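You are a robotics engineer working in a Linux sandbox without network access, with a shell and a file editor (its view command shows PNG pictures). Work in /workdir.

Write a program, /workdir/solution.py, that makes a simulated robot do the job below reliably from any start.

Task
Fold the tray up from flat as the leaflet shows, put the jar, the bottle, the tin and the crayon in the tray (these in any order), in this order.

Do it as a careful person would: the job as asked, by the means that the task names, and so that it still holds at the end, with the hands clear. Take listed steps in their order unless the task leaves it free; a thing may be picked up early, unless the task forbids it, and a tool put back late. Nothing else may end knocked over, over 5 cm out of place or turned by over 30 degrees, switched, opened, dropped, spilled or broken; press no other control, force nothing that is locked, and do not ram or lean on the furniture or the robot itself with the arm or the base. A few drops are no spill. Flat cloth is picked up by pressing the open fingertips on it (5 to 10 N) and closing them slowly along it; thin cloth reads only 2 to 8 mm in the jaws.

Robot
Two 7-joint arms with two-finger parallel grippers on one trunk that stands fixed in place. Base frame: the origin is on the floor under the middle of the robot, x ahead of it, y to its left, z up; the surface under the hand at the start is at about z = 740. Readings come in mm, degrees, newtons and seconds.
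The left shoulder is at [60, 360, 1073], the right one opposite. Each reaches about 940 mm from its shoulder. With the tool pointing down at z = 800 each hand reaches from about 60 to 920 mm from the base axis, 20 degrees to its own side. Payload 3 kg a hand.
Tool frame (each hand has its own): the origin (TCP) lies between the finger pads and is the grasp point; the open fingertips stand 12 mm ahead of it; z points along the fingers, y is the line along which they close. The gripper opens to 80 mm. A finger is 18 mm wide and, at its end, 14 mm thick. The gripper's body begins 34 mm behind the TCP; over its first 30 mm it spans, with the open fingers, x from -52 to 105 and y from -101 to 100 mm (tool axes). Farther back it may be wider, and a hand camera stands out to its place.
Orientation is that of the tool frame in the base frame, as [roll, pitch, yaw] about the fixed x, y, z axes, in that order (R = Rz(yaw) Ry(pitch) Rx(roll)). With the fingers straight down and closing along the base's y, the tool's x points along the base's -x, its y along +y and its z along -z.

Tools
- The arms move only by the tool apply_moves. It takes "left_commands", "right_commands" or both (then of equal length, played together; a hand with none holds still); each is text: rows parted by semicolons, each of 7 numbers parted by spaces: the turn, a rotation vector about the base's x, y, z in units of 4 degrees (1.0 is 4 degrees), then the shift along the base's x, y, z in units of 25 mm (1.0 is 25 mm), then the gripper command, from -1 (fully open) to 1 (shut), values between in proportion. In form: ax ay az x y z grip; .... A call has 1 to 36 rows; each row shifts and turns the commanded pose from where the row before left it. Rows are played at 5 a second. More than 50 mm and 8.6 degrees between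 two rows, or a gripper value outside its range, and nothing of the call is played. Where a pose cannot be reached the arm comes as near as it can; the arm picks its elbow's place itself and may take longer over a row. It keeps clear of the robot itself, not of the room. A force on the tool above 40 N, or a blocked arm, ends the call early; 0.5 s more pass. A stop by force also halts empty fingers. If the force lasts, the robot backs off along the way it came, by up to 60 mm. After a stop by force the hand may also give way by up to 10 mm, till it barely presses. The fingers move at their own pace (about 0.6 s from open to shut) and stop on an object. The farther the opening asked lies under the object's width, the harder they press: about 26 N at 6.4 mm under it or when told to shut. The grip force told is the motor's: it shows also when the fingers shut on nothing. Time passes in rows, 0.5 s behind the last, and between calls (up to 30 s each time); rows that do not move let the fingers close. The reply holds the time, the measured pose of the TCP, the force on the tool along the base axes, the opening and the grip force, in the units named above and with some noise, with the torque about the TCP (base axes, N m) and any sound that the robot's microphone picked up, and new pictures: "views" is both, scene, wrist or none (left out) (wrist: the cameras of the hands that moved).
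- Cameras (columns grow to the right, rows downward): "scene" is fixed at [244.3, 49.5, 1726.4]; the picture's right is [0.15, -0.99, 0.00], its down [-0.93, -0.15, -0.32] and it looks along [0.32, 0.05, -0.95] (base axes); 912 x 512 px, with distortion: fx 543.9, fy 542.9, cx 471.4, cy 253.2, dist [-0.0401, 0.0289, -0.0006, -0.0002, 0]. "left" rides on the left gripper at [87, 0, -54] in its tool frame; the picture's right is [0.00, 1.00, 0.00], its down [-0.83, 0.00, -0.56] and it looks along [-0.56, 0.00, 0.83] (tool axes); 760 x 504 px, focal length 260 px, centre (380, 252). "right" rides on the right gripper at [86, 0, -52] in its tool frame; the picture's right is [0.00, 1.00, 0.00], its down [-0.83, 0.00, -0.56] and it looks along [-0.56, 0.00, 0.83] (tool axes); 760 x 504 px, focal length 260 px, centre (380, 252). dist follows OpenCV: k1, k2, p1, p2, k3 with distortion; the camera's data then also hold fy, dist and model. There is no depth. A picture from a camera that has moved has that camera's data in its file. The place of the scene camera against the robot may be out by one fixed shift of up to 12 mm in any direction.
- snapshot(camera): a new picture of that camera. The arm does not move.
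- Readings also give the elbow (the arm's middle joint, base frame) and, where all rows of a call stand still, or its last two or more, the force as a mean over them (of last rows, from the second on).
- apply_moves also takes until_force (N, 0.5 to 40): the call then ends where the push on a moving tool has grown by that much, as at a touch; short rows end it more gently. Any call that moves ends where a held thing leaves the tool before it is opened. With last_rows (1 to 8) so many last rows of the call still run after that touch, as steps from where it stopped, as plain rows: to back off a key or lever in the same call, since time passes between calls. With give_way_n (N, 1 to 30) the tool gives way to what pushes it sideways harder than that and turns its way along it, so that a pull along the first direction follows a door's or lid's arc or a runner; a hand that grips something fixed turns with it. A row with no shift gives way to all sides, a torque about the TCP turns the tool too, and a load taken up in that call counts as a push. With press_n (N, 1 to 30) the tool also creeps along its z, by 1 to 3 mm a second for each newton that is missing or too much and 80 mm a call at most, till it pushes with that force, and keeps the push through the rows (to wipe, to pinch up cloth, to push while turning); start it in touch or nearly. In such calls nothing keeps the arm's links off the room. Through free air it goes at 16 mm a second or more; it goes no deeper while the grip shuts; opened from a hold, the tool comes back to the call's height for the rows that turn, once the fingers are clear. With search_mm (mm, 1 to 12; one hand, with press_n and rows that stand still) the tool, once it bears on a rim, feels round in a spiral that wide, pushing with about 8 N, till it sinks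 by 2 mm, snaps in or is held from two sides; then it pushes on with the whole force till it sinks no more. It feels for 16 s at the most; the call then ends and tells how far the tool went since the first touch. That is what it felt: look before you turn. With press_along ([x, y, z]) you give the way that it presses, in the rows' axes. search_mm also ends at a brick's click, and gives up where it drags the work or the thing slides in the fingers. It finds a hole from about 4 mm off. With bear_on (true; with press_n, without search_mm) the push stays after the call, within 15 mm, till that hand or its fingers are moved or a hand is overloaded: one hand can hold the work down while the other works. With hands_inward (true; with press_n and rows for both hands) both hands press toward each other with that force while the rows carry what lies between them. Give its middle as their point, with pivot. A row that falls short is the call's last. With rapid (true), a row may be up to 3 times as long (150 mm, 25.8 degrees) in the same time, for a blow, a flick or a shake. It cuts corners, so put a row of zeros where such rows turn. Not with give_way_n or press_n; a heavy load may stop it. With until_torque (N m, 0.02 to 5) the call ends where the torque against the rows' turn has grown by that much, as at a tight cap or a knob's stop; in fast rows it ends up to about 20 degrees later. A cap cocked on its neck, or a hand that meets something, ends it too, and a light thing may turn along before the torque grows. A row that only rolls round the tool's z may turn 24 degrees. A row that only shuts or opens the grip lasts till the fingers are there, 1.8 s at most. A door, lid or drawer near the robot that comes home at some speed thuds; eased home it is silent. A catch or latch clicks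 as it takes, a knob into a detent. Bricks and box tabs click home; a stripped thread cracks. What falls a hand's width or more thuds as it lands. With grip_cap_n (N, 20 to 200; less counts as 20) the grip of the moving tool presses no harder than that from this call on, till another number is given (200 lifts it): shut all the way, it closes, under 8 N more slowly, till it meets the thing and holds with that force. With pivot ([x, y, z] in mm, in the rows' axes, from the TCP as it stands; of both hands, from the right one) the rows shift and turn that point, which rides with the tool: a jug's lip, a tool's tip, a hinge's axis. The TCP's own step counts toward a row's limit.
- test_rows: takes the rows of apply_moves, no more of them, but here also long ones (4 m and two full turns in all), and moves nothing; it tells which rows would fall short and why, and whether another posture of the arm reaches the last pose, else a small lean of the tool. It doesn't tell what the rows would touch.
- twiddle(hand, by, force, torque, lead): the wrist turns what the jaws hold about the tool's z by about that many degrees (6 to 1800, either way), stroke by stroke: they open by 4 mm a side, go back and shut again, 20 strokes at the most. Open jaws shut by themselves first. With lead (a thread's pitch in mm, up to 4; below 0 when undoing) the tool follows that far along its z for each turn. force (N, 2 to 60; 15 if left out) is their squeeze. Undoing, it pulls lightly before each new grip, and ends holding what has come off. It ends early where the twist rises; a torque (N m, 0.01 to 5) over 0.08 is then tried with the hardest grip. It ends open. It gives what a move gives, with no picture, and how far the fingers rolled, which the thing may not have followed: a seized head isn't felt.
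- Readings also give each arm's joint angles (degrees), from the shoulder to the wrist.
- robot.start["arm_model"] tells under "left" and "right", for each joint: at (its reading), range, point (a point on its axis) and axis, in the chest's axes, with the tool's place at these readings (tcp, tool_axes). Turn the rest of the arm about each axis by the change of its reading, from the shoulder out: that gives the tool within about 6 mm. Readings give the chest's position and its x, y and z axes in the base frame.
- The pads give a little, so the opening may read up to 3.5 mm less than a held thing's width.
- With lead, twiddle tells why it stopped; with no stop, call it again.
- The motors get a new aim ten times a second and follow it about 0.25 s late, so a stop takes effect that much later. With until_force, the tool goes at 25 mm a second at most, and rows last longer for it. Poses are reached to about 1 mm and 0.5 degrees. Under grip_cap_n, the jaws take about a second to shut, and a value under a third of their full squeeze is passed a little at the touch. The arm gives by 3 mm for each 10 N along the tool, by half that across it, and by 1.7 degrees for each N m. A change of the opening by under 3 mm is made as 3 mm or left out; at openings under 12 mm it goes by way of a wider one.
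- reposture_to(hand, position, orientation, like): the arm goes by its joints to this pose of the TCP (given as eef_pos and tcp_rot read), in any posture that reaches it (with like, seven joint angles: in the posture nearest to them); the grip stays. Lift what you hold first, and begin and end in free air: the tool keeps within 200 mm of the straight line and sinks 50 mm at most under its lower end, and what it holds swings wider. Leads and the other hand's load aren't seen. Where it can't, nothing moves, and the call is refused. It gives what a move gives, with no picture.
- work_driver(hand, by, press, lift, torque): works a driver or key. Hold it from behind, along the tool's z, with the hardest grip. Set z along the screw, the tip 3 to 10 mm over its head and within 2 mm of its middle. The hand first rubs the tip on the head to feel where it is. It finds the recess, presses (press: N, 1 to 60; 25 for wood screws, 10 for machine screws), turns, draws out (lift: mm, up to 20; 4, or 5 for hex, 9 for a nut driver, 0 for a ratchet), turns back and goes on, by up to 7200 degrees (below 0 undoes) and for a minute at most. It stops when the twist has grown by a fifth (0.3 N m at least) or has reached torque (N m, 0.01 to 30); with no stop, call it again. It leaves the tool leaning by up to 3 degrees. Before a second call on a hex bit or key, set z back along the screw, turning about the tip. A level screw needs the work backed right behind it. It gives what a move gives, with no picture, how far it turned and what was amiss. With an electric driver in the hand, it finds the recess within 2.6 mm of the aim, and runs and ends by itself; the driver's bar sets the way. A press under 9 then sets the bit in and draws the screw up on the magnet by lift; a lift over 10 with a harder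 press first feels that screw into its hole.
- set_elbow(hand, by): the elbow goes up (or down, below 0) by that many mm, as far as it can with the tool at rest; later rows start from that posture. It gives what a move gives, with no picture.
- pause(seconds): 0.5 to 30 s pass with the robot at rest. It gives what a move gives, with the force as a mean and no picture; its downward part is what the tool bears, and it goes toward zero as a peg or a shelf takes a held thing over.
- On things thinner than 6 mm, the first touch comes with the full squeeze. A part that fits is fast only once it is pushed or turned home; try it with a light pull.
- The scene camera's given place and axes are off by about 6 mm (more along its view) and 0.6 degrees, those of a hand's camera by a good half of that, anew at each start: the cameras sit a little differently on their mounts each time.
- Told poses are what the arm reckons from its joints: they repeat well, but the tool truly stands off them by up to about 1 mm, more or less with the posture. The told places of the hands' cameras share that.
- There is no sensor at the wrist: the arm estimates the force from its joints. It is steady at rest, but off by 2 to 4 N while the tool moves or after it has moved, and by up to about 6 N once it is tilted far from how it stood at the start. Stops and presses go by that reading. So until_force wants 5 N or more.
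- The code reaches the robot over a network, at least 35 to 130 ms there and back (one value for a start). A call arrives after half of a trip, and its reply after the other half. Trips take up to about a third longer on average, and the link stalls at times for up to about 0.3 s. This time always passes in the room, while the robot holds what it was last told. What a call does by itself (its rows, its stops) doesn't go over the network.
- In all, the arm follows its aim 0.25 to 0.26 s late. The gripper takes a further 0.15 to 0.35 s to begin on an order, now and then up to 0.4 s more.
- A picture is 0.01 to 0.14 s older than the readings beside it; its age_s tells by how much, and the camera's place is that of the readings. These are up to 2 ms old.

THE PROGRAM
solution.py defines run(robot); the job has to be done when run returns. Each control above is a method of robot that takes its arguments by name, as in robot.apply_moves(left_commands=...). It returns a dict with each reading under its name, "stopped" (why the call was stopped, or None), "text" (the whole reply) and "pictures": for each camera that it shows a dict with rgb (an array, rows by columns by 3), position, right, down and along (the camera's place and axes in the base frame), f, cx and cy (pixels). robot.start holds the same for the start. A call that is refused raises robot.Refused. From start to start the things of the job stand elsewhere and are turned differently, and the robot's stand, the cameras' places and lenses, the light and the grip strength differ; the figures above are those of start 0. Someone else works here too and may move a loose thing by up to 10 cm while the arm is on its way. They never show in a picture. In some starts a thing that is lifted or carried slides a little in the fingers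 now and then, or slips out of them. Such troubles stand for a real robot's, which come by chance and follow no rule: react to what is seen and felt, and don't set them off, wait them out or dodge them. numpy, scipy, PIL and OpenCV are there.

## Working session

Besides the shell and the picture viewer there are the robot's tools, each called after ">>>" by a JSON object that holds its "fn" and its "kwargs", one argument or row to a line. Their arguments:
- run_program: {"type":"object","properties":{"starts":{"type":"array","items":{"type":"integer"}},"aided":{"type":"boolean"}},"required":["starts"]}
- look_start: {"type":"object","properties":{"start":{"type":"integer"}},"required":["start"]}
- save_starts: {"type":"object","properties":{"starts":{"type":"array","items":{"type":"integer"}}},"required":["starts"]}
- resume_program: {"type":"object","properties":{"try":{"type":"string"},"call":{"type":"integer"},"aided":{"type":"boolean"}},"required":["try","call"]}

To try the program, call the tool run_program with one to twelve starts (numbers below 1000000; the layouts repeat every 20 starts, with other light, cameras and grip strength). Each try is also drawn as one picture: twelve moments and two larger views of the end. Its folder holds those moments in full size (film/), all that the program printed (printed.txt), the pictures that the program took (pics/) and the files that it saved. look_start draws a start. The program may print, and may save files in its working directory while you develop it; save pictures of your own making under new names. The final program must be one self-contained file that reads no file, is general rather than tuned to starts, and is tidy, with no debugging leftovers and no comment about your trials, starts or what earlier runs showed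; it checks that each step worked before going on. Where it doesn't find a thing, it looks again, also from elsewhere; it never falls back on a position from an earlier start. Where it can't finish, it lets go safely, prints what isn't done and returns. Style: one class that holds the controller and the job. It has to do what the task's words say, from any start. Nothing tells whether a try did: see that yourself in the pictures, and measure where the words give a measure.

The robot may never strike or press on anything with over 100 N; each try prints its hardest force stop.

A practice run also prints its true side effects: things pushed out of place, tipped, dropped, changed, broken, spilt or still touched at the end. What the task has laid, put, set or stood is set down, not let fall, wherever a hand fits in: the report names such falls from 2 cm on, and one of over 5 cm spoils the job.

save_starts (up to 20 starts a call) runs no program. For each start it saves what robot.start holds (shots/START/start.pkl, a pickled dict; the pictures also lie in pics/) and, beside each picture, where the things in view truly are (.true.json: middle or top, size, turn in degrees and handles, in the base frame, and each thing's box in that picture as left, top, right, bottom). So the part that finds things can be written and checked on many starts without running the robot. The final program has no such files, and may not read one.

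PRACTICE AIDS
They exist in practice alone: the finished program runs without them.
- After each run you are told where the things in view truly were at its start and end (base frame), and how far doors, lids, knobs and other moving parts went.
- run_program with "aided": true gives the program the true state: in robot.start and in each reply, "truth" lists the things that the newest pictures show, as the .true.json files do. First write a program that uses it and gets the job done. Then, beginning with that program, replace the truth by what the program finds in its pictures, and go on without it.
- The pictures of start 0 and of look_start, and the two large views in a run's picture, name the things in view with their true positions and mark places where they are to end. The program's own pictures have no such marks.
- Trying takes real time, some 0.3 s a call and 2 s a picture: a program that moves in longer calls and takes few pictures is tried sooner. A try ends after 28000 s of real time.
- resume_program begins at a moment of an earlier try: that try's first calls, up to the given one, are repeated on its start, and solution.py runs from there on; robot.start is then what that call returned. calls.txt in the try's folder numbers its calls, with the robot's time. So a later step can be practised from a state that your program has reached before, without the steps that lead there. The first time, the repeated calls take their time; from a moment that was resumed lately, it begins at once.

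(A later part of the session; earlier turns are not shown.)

>>> {"fn": "run_program", "kwargs": {
  "starts": [56,57,58,59,61,63],
  "aided": false
}}

```text
start 56: the program ran to its end; ended at 915 s after 505 calls; force stops 0; side effects: none; picture: runs/067_start56/film.png
truly, at the start (base frame, mm): tray middle [656.0, -19.0, 759.0], turned -90.0 degrees; jar middle [645.0, 265.0, 784.0], turned -80.0 degrees; tray inside top [660.0, -19.0, 761.0], turned -90.0 degrees; bottle middle [652.0, -299.0, 784.0], turned 5.0 degrees; tin middle [553.0, 222.0, 770.0], turned 73.0 degrees; crayon middle [582.0, -347.0, 767.0], turned -174.0 degrees; tray left inner wall middle [654.0, 183.0, 759.0], turned to 0.0 degrees (shut 90.0, open 0.0); tray left wall top middle [655.0, 151.0, 759.0], turned to 0.0 degrees (shut 90.0, open 0.0); tray left outer wall middle [655.0, 118.0, 759.0], turned to 0.0 degrees (shut 90.0, open 0.0); tray left front ear middle [561.0, 115.0, 759.0], turned to 0.0 degrees (shut 90.0, open 0.0); tray right inner wall middle [658.0, -221.0, 759.0], turned to 0.0 degrees (shut 90.0, open 0.0); tray right wall top middle [657.0, -189.0, 759.0], turned to 0.0 degrees (shut 90.0, open 0.0); tray right front ear middle [563.0, -154.0, 759.0], turned to 0.0 degrees (shut 90.0, open 0.0); tray right outer wall middle [657.0, -157.0, 759.0], turned to 0.0 degrees (shut 90.0, open 0.0); tray left back ear middle [749.0, 116.0, 759.0], turned to 0.0 degrees (shut 90.0, open 0.0); tray front wall middle [560.0, -20.0, 759.0], turned to 0.0 degrees (shut 90.0, open 0.0)
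truly, at the end (base frame, mm): tray middle [587.0, -18.0, 759.0], turned 90.0 degrees; jar middle [619.0, 19.0, 787.0], turned -65.0 degrees; tray inside top [583.0, -18.0, 761.0], turned 90.0 degrees; bottle middle [619.0, -59.0, 787.0], turned 6.0 degrees; tin middle [562.0, 18.0, 773.0], turned 104.0 degrees; crayon middle [569.0, -72.0, 770.0], turned -89.0 degrees; tray right wall top middle [586.0, 87.0, 818.0], turned to 89.5 degrees (shut 90.0, open 0.0); tray left wall top middle [588.0, -123.0, 818.0], turned to 90.2 degrees (shut 90.0, open 0.0); tray right outer wall middle [586.0, 90.0, 789.0], turned to 89.5 degrees (shut 90.0, open 0.0); tray left outer wall middle [588.0, -127.0, 789.0], turned to 89.5 degrees (shut 90.0, open 0.0); tray right inner wall middle [586.0, 83.0, 789.0], turned to 89.8 degrees (shut 90.0, open 0.0); tray back wall middle [520.0, -19.0, 789.0], turned to 90.3 degrees (shut 90.0, open 0.0); tray front wall middle [653.0, -18.0, 789.0], turned to 89.6 degrees (shut 90.0, open 0.0)
truly, parts that move: tray left inner wall turns from 90 (shut) to 0 (open) degrees: 0 at the start, 0 to 110.1 on the way, 89 at the end; tray left wall top turns from 90 (shut) to 0 (open) degrees: 0 at the start, 0 to 99.7 on the way, 90.2 at the end; tray left outer wall turns from 90 (shut) to 0 (open) degrees: 0 at the start, 0 to 90.4 on the way, 89.5 at the end; tray left front ear turns from 90 (shut) to 0 (open) degrees: 0 at the start, -23.2 to 152.5 on the way, 89.6 at the end; tray right inner wall turns from 90 (shut) to 0 (open) degrees: 0 at the start, 0 to 114.1 on the way, 89.8 at the end; tray right wall top turns from 90 (shut) to 0 (open) degrees: 0 at the start, 0 to 90.2 on the way, 89.5 at the end; tray right front ear turns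 from 90 (shut) to 0 (open) degrees: 0 at the start, -23.2 to 150.8 on the way, 89.6 at the end; tray right outer wall turns from 90 (shut) to 0 (open) degrees: 0 at the start, 0 to 90.2 on the way, 89.5 at the end
The tray is folded and holds all four things.

start 57: the program ran to its end; ended at 932 s after 516 calls; force stops 0; side effects: none; picture: runs/067_start57/film.png
truly, at the start (base frame, mm): tray middle [694.0, 19.0, 759.0], turned -90.0 degrees; jar middle [729.0, 321.0, 784.0], turned -56.0 degrees; tray inside top [698.0, 19.0, 761.0], turned -90.0 degrees; bottle middle [795.0, -272.0, 784.0], turned 29.0 degrees; tin middle [562.0, 308.0, 770.0], turned -22.0 degrees; crayon middle [629.0, -322.0, 767.0], turned 123.0 degrees; tray right front ear middle [600.0, -116.0, 759.0], turned to 0.0 degrees (shut 90.0, open 0.0); tray left inner wall middle [693.0, 220.0, 759.0], turned to 0.0 degrees (shut 90.0, open 0.0); tray left front ear middle [599.0, 153.0, 759.0], turned to 0.0 degrees (shut 90.0, open 0.0); tray left wall top middle [693.0, 189.0, 759.0], turned to 0.0 degrees (shut 90.0, open 0.0); tray left outer wall middle [693.0, 156.0, 759.0], turned to 0.0 degrees (shut 90.0, open 0.0); tray right inner wall middle [695.0, -183.0, 759.0], turned to 0.0 degrees (shut 90.0, open 0.0); tray right wall top middle [695.0, -151.0, 759.0], turned to 0.0 degrees (shut 90.0, open 0.0); tray right outer wall middle [694.0, -119.0, 759.0], turned to 0.0 degrees (shut 90.0, open 0.0); tray front wall middle [598.0, 18.0, 759.0], turned to 0.0 degrees (shut 90.0, open 0.0); tray left back ear middle [787.0, 154.0, 759.0], turned to 0.0 degrees (shut 90.0, open 0.0)
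truly, at the end (base frame, mm): tray middle [623.0, 19.0, 759.0], turned 90.0 degrees; jar middle [654.0, 56.0, 787.0], turned -55.0 degrees; tray inside top [619.0, 19.0, 761.0], turned 90.0 degrees; bottle middle [656.0, -24.0, 787.0], turned 29.0 degrees; tin middle [595.0, 54.0, 773.0], turned -2.0 degrees; crayon middle [604.0, -35.0, 770.0], turned -90.0 degrees; tray right wall top middle [622.0, 124.0, 818.0], turned to 88.3 degrees (shut 90.0, open 0.0); tray left wall top middle [624.0, -86.0, 817.0], turned to 90.9 degrees (shut 90.0, open 0.0); tray right outer wall middle [622.0, 128.0, 789.0], turned to 89.5 degrees (shut 90.0, open 0.0); tray left outer wall middle [624.0, -90.0, 789.0], turned to 89.5 degrees (shut 90.0, open 0.0); tray right inner wall middle [622.0, 120.0, 789.0], turned to 91.0 degrees (shut 90.0, open 0.0); tray left inner wall middle [624.0, -82.0, 789.0], turned to 88.4 degrees (shut 90.0, open 0.0); tray right front ear middle [659.0, 124.0, 787.0], turned to 89.6 degrees (shut 90.0, open 0.0); tray back wall middle [556.0, 18.0, 789.0], turned to 90.2 degrees (shut 90.0, open 0.0); tray front wall middle [690.0, 20.0, 789.0], turned to 89.6 degrees (shut 90.0, open 0.0)
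truly, parts that move: tray right front ear turns from 90 (shut) to 0 (open) degrees: 0 at the start, -20.5 to 148.9 on the way, 89.6 at the end; tray left inner wall turns from 90 (shut) to 0 (open) degrees: 0 at the start, 0 to 107.7 on the way, 88.4 at the end; tray left front ear turns from 90 (shut) to 0 (open) degrees: 0 at the start, -20.9 to 147.2 on the way, 89.6 at the end; tray left wall top turns from 90 (shut) to 0 (open) degrees: 0 at the start, 0 to 98.5 on the way, 90.9 at the end; tray left outer wall turns from 90 (shut) to 0 (open) degrees: 0 at the start, -0.1 to 89.9 on the way, 89.5 at the end; tray right inner wall turns from 90 (shut) to 0 (open) degrees: 0 at the start, 0 to 112 on the way, 91 at the end; tray right wall top turns from 90 (shut) to 0 (open) degrees: 0 at the start, 0 to 89.5 on the way, 88.3 at the end; tray right outer wall turns from 90 (shut) to 0 (open) degrees: 0 at the start, 0 to 90.4 on the way, 89.5 at the end
While putting the tin in the tray: stopped in row 2 (left hand): the held thing left the tool; the commanded pose is now the measured one
The tray is folded and holds all four things.

start 58: the program ran to its end; ended at 945 s after 506 calls; force stops 0; side effects: none; picture: runs/067_start58/film.png
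truly, at the start (base frame, mm): tray middle [642.0, 26.0, 759.0], turned -91.0 degrees; jar middle [707.0, 306.0, 784.0], turned -85.0 degrees; tray inside top [646.0, 26.0, 761.0], turned -91.0 degrees; bottle middle [687.0, -262.0, 784.0], turned -96.0 degrees; tin middle [554.0, 389.0, 764.0], turned 123.0 degrees; crayon middle [557.0, -301.0, 767.0], turned -125.0 degrees; tray right front ear middle [545.0, -107.0, 759.0], turned to 0.0 degrees (shut 90.0, open 0.0); tray left inner wall middle [646.0, 227.0, 759.0], turned to -0.0 degrees (shut 90.0, open 0.0); tray right inner wall middle [638.0, -176.0, 759.0], turned to -0.0 degrees (shut 90.0, open 0.0); tray right wall top middle [639.0, -144.0, 759.0], turned to -0.0 degrees (shut 90.0, open 0.0); tray right outer wall middle [639.0, -112.0, 759.0], turned to 0.0 degrees (shut 90.0, open 0.0); tray left wall top middle [646.0, 195.0, 759.0], turned to -0.0 degrees (shut 90.0, open 0.0); tray left outer wall middle [645.0, 163.0, 759.0], turned to 0.0 degrees (shut 90.0, open 0.0); tray left front ear middle [551.0, 162.0, 759.0], turned to 0.0 degrees (shut 90.0, open 0.0); tray left back ear middle [739.0, 158.0, 759.0], turned to 0.0 degrees (shut 90.0, open 0.0); tray right back ear middle [734.0, -111.0, 759.0], turned to 0.0 degrees (shut 90.0, open 0.0)
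truly, at the end (base frame, mm): tray middle [572.0, 27.0, 759.0], turned 89.0 degrees; jar middle [605.0, 63.0, 787.0], turned -86.0 degrees; tray inside top [568.0, 27.0, 761.0], turned 89.0 degrees; bottle middle [605.0, -17.0, 787.0], turned -113.0 degrees; tin middle [545.0, 62.0, 773.0], turned 38.0 degrees; crayon middle [552.0, -26.0, 770.0], turned -92.0 degrees; tray right wall top middle [574.0, 132.0, 818.0], turned to 87.3 degrees (shut 90.0, open 0.0); tray left wall top middle [569.0, -78.0, 817.0], turned to 91.7 degrees (shut 90.0, open 0.0); tray right outer wall middle [574.0, 136.0, 789.0], turned to 89.5 degrees (shut 90.0, open 0.0); tray left outer wall middle [569.0, -81.0, 789.0], turned to 89.5 degrees (shut 90.0, open 0.0); tray right inner wall middle [574.0, 128.0, 789.0], turned to 92.0 degrees (shut 90.0, open 0.0); tray left inner wall middle [570.0, -74.0, 789.0], turned to 87.6 degrees (shut 90.0, open 0.0); tray back wall middle [506.0, 29.0, 789.0], turned to 90.3 degrees (shut 90.0, open 0.0); tray front wall middle [639.0, 25.0, 789.0], turned to 89.4 degrees (shut 90.0, open 0.0)
truly, parts that move: tray right front ear turns from 90 (shut) to 0 (open) degrees: 0 at the start, -21.7 to 151.6 on the way, 89.6 at the end; tray left inner wall turns from 90 (shut) to 0 (open) degrees: -0 at the start, -0 to 105.5 on the way, 87.6 at the end; tray right inner wall turns from 90 (shut) to 0 (open) degrees: -0 at the start, -0 to 118.5 on the way, 92 at the end; tray right wall top turns from 90 (shut) to 0 (open) degrees: -0 at the start, -0 to 89.1 on the way, 87.3 at the end; tray right outer wall turns from 90 (shut) to 0 (open) degrees: 0 at the start, 0 to 90.4 on the way, 89.5 at the end; tray left wall top turns from 90 (shut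) to 0 (open) degrees: -0 at the start, -0 to 99.7 on the way, 91.7 at the end; tray left outer wall turns from 90 (shut) to 0 (open) degrees: 0 at the start, -0.1 to 90.4 on the way, 89.5 at the end; tray left front ear turns from 90 (shut) to 0 (open) degrees: 0 at the start, -21.7 to 150.2 on the way, 89.6 at the end
The tray is folded and holds all four things.

start 59: the program ran to its end; ended at 950 s after 531 calls; force stops 0; side effects: none; picture: runs/067_start59/film.png
truly, at the start (base frame, mm): tray middle [696.0, 38.0, 759.0], turned -92.0 degrees; jar middle [850.0, 352.0, 784.0], turned -8.0 degrees; tray inside top [700.0, 38.0, 761.0], turned -92.0 degrees; bottle middle [804.0, -295.0, 784.0], turned 49.0 degrees; tin middle [655.0, 358.0, 770.0], turned 157.0 degrees; crayon middle [555.0, -282.0, 767.0], turned -153.0 degrees; tray right inner wall middle [690.0, -164.0, 759.0], turned to 0.0 degrees (shut 90.0, open 0.0); tray right wall top middle [691.0, -132.0, 759.0], turned to 0.0 degrees (shut 90.0, open 0.0); tray right front ear middle [598.0, -94.0, 759.0], turned to 0.0 degrees (shut 90.0, open 0.0); tray right outer wall middle [692.0, -100.0, 759.0], turned to 0.0 degrees (shut 90.0, open 0.0); tray right back ear middle [787.0, -100.0, 759.0], turned to 0.0 degrees (shut 90.0, open 0.0); tray left front ear middle [606.0, 175.0, 759.0], turned to 0.0 degrees (shut 90.0, open 0.0); tray front wall middle [601.0, 41.0, 759.0], turned to 0.0 degrees (shut 90.0, open 0.0); touch-up tray board middle [721.0, 37.0, 749.0], turned -92.0 degrees; tray left inner wall middle [702.0, 239.0, 759.0], turned to 0.0 degrees (shut 90.0, open 0.0); tray left wall top middle [701.0, 208.0, 759.0], turned to 0.0 degrees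 (shut 90.0, open 0.0)
truly, at the end (base frame, mm): tray middle [626.0, 40.0, 759.0], turned 88.0 degrees; jar middle [658.0, 77.0, 787.0], turned -12.0 degrees; tray inside top [622.0, 40.0, 761.0], turned 88.0 degrees; bottle middle [659.0, -2.0, 787.0], turned 47.0 degrees; tin middle [598.0, 77.0, 773.0], turned 153.0 degrees; crayon middle [604.0, -11.0, 770.0], turned -92.0 degrees; tray left wall top middle [623.0, -65.0, 817.0], turned to 90.7 degrees (shut 90.0, open 0.0); tray right wall top middle [630.0, 145.0, 818.0], turned to 89.9 degrees (shut 90.0, open 0.0); tray left outer wall middle [623.0, -69.0, 789.0], turned to 89.5 degrees (shut 90.0, open 0.0); tray right outer wall middle [630.0, 148.0, 789.0], turned to 89.5 degrees (shut 90.0, open 0.0); tray left inner wall middle [623.0, -61.0, 789.0], turned to 88.6 degrees (shut 90.0, open 0.0); tray right inner wall middle [629.0, 141.0, 789.0], turned to 89.4 degrees (shut 90.0, open 0.0); tray back wall middle [560.0, 42.0, 789.0], turned to 90.4 degrees (shut 90.0, open 0.0); tray front wall middle [693.0, 38.0, 789.0], turned to 89.5 degrees (shut 90.0, open 0.0)
truly, parts that move: tray right inner wall turns from 90 (shut) to 0 (open) degrees: 0 at the start, 0 to 107.1 on the way, 89.4 at the end; tray right wall top turns from 90 (shut) to 0 (open) degrees: 0 at the start, 0 to 90.2 on the way, 89.9 at the end; tray right front ear turns from 90 (shut) to 0 (open) degrees: 0 at the start, -21.4 to 146.5 on the way, 89.6 at the end; tray right outer wall turns from 90 (shut) to 0 (open) degrees: 0 at the start, 0 to 90.4 on the way, 89.5 at the end; tray right back ear turns from 90 (shut) to 0 (open) degrees: 0 at the start, -21.6 to 148.1 on the way, 89.6 at the end; tray left front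 ear turns from 90 (shut) to 0 (open) degrees: 0 at the start, -21.4 to 146.9 on the way, 89.6 at the end; tray front wall turns from 90 (shut) to 0 (open) degrees: 0 at the start, 0 to 144 on the way, 89.5 at the end; tray left inner wall turns from 90 (shut) to 0 (open) degrees: 0 at the start, 0 to 107.3 on the way, 88.6 at the end
The tray is folded and holds all four things.

start 61: the program ran to its end; ended at 909 s after 479 calls; force stops 0; side effects: none; picture: runs/067_start61/film.png
truly, at the start (base frame, mm): tray middle [597.0, -42.0, 759.0], turned -92.0 degrees; jar middle [700.0, 231.0, 784.0], turned 14.0 degrees; tray inside top [601.0, -42.0, 761.0], turned -92.0 degrees; bottle middle [682.0, -344.0, 784.0], turned -58.0 degrees; tin middle [466.0, 194.0, 770.0], turned 72.0 degrees; crayon middle [496.0, -379.0, 767.0], turned 121.0 degrees; tray left inner wall middle [602.0, 160.0, 759.0], turned to 0.0 degrees (shut 90.0, open 0.0); tray left wall top middle [601.0, 128.0, 759.0], turned to 0.0 degrees (shut 90.0, open 0.0); tray left back ear middle [694.0, 90.0, 759.0], turned to 0.0 degrees (shut 90.0, open 0.0); tray left outer wall middle [600.0, 96.0, 759.0], turned to 0.0 degrees (shut 90.0, open 0.0); tray left front ear middle [506.0, 95.0, 759.0], turned to 0.0 degrees (shut 90.0, open 0.0); tray back wall middle [692.0, -44.0, 759.0], turned to 0.0 degrees (shut 90.0, open 0.0); tray right inner wall middle [591.0, -244.0, 759.0], turned to 0.0 degrees (shut 90.0, open 0.0); touch-up tray board middle [622.0, -43.0, 749.0], turned -92.0 degrees; tray right wall top middle [592.0, -212.0, 759.0], turned to 0.0 degrees (shut 90.0, open 0.0); tray right front ear middle [499.0, -174.0, 759.0], turned to 0.0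 degrees (shut 90.0, open 0.0)
truly, at the end (base frame, mm): tray middle [526.0, -40.0, 759.0], turned 88.0 degrees; jar middle [559.0, -2.0, 787.0], turned 28.0 degrees; tray inside top [522.0, -39.0, 761.0], turned 88.0 degrees; bottle middle [556.0, -83.0, 787.0], turned -59.0 degrees; tin middle [500.0, -3.0, 773.0], turned 99.0 degrees; crayon middle [505.0, -91.0, 770.0], turned -92.0 degrees; tray right wall top middle [529.0, 66.0, 818.0], turned to 90.4 degrees (shut 90.0, open 0.0); tray left wall top middle [523.0, -145.0, 817.0], turned to 90.9 degrees (shut 90.0, open 0.0); tray right outer wall middle [529.0, 69.0, 789.0], turned to 89.5 degrees (shut 90.0, open 0.0); tray left outer wall middle [523.0, -148.0, 789.0], turned to 89.5 degrees (shut 90.0, open 0.0); tray right inner wall middle [528.0, 62.0, 789.0], turned to 88.9 degrees (shut 90.0, open 0.0); tray back wall middle [459.0, -38.0, 789.0], turned to 90.2 degrees (shut 90.0, open 0.0); tray front wall middle [592.0, -41.0, 789.0], turned to 89.6 degrees (shut 90.0, open 0.0)
truly, parts that move: tray left inner wall turns from 90 (shut) to 0 (open) degrees: 0 at the start, -0.1 to 107.9 on the way, 88.4 at the end; tray left wall top turns from 90 (shut) to 0 (open) degrees: 0 at the start, 0 to 99.7 on the way, 90.9 at the end; tray left back ear turns from 90 (shut) to 0 (open) degrees: 0 at the start, -24.4 to 150.3 on the way, 89.6 at the end; tray left outer wall turns from 90 (shut) to 0 (open) degrees: 0 at the start, 0 to 90.4 on the way, 89.5 at the end; tray left front ear turns from 90 (shut) to 0 (open) degrees: 0 at the start, -22.3 to 146.9 on the way, 89.6 at the end; tray back wall turns from 90 (shut) to 0 (open) degrees: 0 at the start, 0 to 145.1 on the way, 90.2 at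 the end; tray right inner wall turns from 90 (shut) to 0 (open) degrees: 0 at the start, 0 to 110.4 on the way, 88.9 at the end; tray right wall top turns from 90 (shut) to 0 (open) degrees: 0 at the start, 0 to 96.5 on the way, 90.4 at the end
The tray is folded and holds all four things.

start 63: the program ran to its end; ended at 845 s after 492 calls; force stops 0; side effects: none; picture: runs/067_start63/film.png
truly, at the start (base frame, mm): tray middle [706.0, 117.0, 759.0], turned -90.0 degrees; jar middle [825.0, 462.0, 784.0], turned 122.0 degrees; tray inside top [710.0, 117.0, 761.0], turned -90.0 degrees; bottle middle [755.0, -160.0, 784.0], turned -127.0 degrees; tin middle [622.0, 386.0, 770.0], turned 76.0 degrees; crayon middle [659.0, -210.0, 767.0], turned 159.0 degrees; tray left front ear middle [612.0, 252.0, 759.0], turned to 0.0 degrees (shut 90.0, open 0.0); tray right front ear middle [611.0, -17.0, 759.0], turned to 0.0 degrees (shut 90.0, open 0.0); tray left wall top middle [706.0, 287.0, 759.0], turned to -0.0 degrees (shut 90.0, open 0.0); tray left outer wall middle [706.0, 255.0, 759.0], turned to 0.0 degrees (shut 90.0, open 0.0); tray left inner wall middle [706.0, 319.0, 759.0], turned to -0.0 degrees (shut 90.0, open 0.0); tray front wall middle [610.0, 117.0, 759.0], turned to -0.0 degrees (shut 90.0, open 0.0); tray right inner wall middle [705.0, -85.0, 759.0], turned to -0.0 degrees (shut 90.0, open 0.0); tray right wall top middle [706.0, -53.0, 759.0], turned to -0.0 degrees (shut 90.0, open 0.0); tray right outer wall middle [706.0, -20.0, 759.0], turned to 0.0 degrees (shut 90.0, open 0.0); touch-up tray board middle [731.0, 117.0, 749.0], turned -90.0 degrees
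truly, at the end (base frame, mm): tray middle [634.0, 118.0, 759.0], turned 90.0 degrees; jar middle [664.0, 156.0, 787.0], turned 107.0 degrees; tray inside top [630.0, 118.0, 761.0], turned 90.0 degrees; bottle middle [668.0, 77.0, 787.0], turned -143.0 degrees; tin middle [607.0, 153.0, 773.0], turned 76.0 degrees; crayon middle [614.0, 67.0, 770.0], turned -90.0 degrees; tray right wall top middle [634.0, 224.0, 818.0], turned to 88.3 degrees (shut 90.0, open 0.0); tray left wall top middle [635.0, 13.0, 818.0], turned to 90.0 degrees (shut 90.0, open 0.0); tray right outer wall middle [634.0, 227.0, 789.0], turned to 89.5 degrees (shut 90.0, open 0.0); tray left outer wall middle [635.0, 10.0, 789.0], turned to 89.5 degrees (shut 90.0, open 0.0); tray right inner wall middle [634.0, 220.0, 789.0], turned to 91.0 degrees (shut 90.0, open 0.0); tray left inner wall middle [635.0, 17.0, 789.0], turned to 89.2 degrees (shut 90.0, open 0.0); tray back wall middle [568.0, 118.0, 789.0], turned to 90.3 degrees (shut 90.0, open 0.0); tray front wall middle [701.0, 119.0, 789.0], turned to 89.4 degrees (shut 90.0, open 0.0)
truly, parts that move: tray left front ear turns from 90 (shut) to 0 (open) degrees: 0 at the start, -20.7 to 147 on the way, 89.6 at the end; tray right front ear turns from 90 (shut) to 0 (open) degrees: 0 at the start, -20.7 to 146.8 on the way, 89.6 at the end; tray left wall top turns from 90 (shut) to 0 (open) degrees: -0 at the start, -0 to 99.8 on the way, 90 at the end; tray left outer wall turns from 90 (shut) to 0 (open) degrees: 0 at the start, -0.1 to 90.4 on the way, 89.5 at the end; tray left inner wall turns from 90 (shut) to 0 (open) degrees: -0 at the start, -0 to 108.6 on the way, 89.2 at the end; tray front wall turns from 90 (shut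) to 0 (open) degrees: -0 at the start, -0 to 143.7 on the way, 89.4 at the end; tray right inner wall turns from 90 (shut) to 0 (open) degrees: -0 at the start, -0 to 115.9 on the way, 91 at the end; tray right wall top turns from 90 (shut) to 0 (open) degrees: -0 at the start, -0 to 90.1 on the way, 88.3 at the end
The tray is folded and holds all four things.
```

View /workdir/runs/067_start57/film.png

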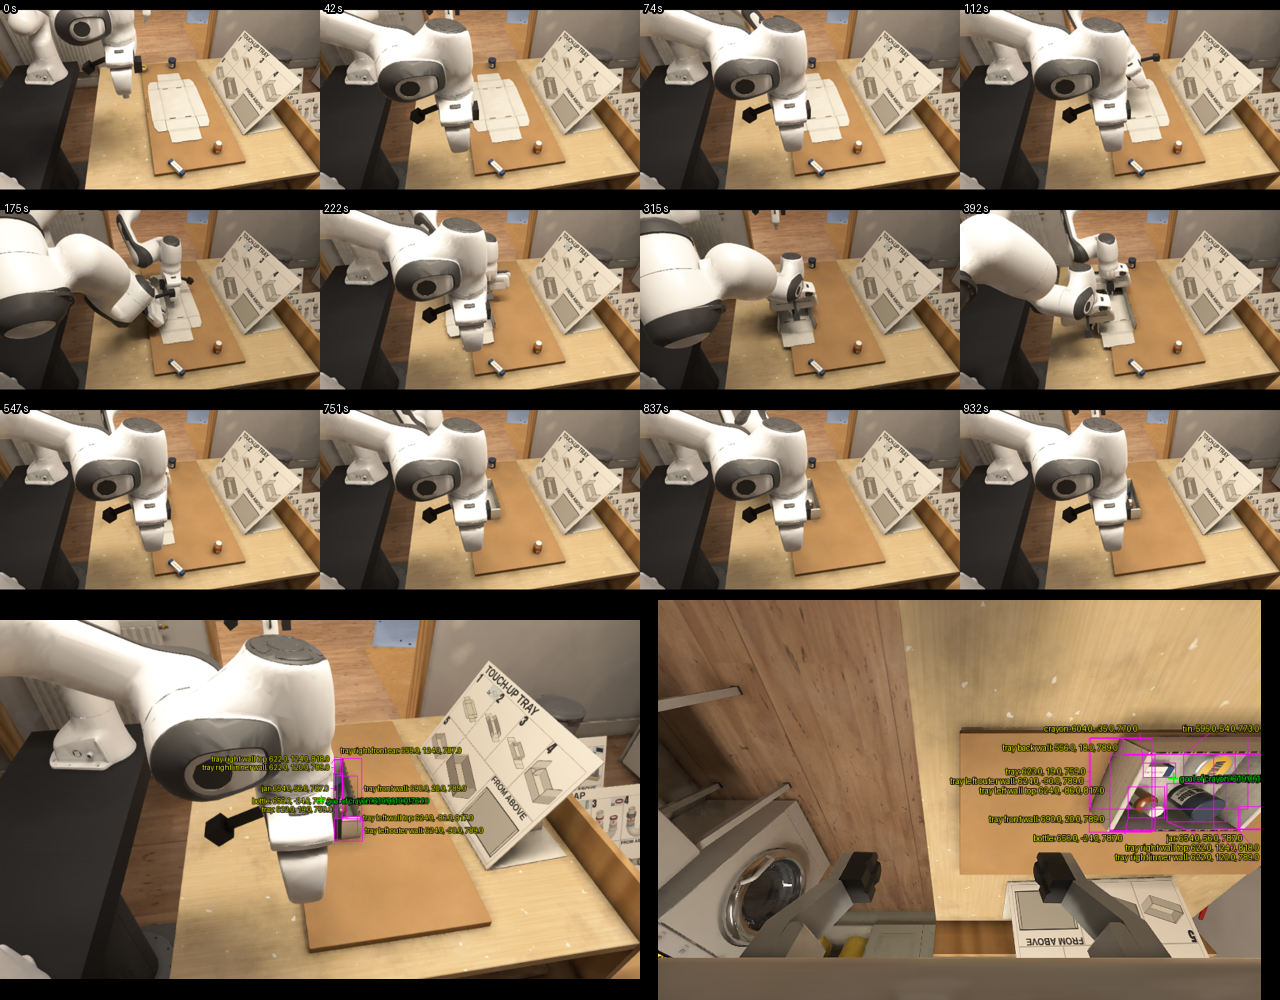

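```bash
cd /workdir && grep -n -i "left the tool" runs/067_start57/calls.txt | cut -c1-300; head -3 runs/067_start57/calls.txt | cut -c1-250; ls runs/067_start57 runs/067_start57/pics | head -30; cat cm.py pm.py
```

```text
1 1.6 s apply_moves
2 2.4 s apply_moves
3 3.4 s apply_moves
runs/067_start57:
calls.txt
film
film.png
pics
printed.txt
solution.py

runs/067_start57/pics:
000_left.json
000_left.png
000_right.json
000_right.png
000_scene.json
000_scene.png
004_left.json
004_left.png
006_right.json
006_right.png
012_left.json
012_left.png
014_right.json
014_right.png
018_left.json
018_left.png
021_left.json
021_left.png
026_right.json
026_right.png
030_right.json
"""cm.py run pic : call number of a picture, and the calls after it"""
import sys,glob,os
run=sys.argv[1]; P=sorted(int(os.path.basename(f).split('_')[0]) for f in glob.glob(f'runs/{run}/pics/*.png')); P=[p for p in P if p]
C=[l.split() for l in open(f'runs/{run}/calls.txt') if l[0].isdigit()]; S=[i for i,c in enumerate(C) if c[-1]=='snapshot']
i=S[P.index(int(sys.argv[2]))]; n=int(sys.argv[3]) if len(sys.argv)>3 else 18
print('; '.join(f'{c[0]} {c[1]} {c[-1][:4]}' for c in C[i:i+n]))
"""pm.py run n1,n2,.. [scale] [cols]: montage of a run's saved pictures -> tmp/m.jpg (BOX=x0,y0,x1,y1)"""
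import sys,glob,cv2,os,numpy as np
ims=[]; sc=float(sys.argv[3]) if len(sys.argv)>3 else 0.5; cols=int(sys.argv[4]) if len(sys.argv)>4 else 4
for k in sys.argv[2].split(','):
    run,n=k.split(':') if ':' in k else (sys.argv[1],k)
    f=glob.glob(f'runs/{run}/pics/{int(n):03d}_*.png')[0]; a=cv2.imread(f)
    if 'BOX' in os.environ: b=list(map(int,os.environ['BOX'].split(','))); a=a[b[1]:b[3],b[0]:b[2]]
    a=cv2.resize(a,None,fx=sc,fy=sc,interpolation=cv2.INTER_AREA if sc<1 else cv2.INTER_CUBIC)
    cv2.putText(a,run[-7:]+' '+os.path.basename(f)[:-4],(3,14),0,0.45,(0,0,255),1); ims.append(a)
while len(ims)%cols: ims.append(ims[0]*0)
cv2.imwrite('tmp/m.jpg',np.vstack([np.hstack(ims[i:i+cols]) for i in range(0,len(ims),cols)]))
```

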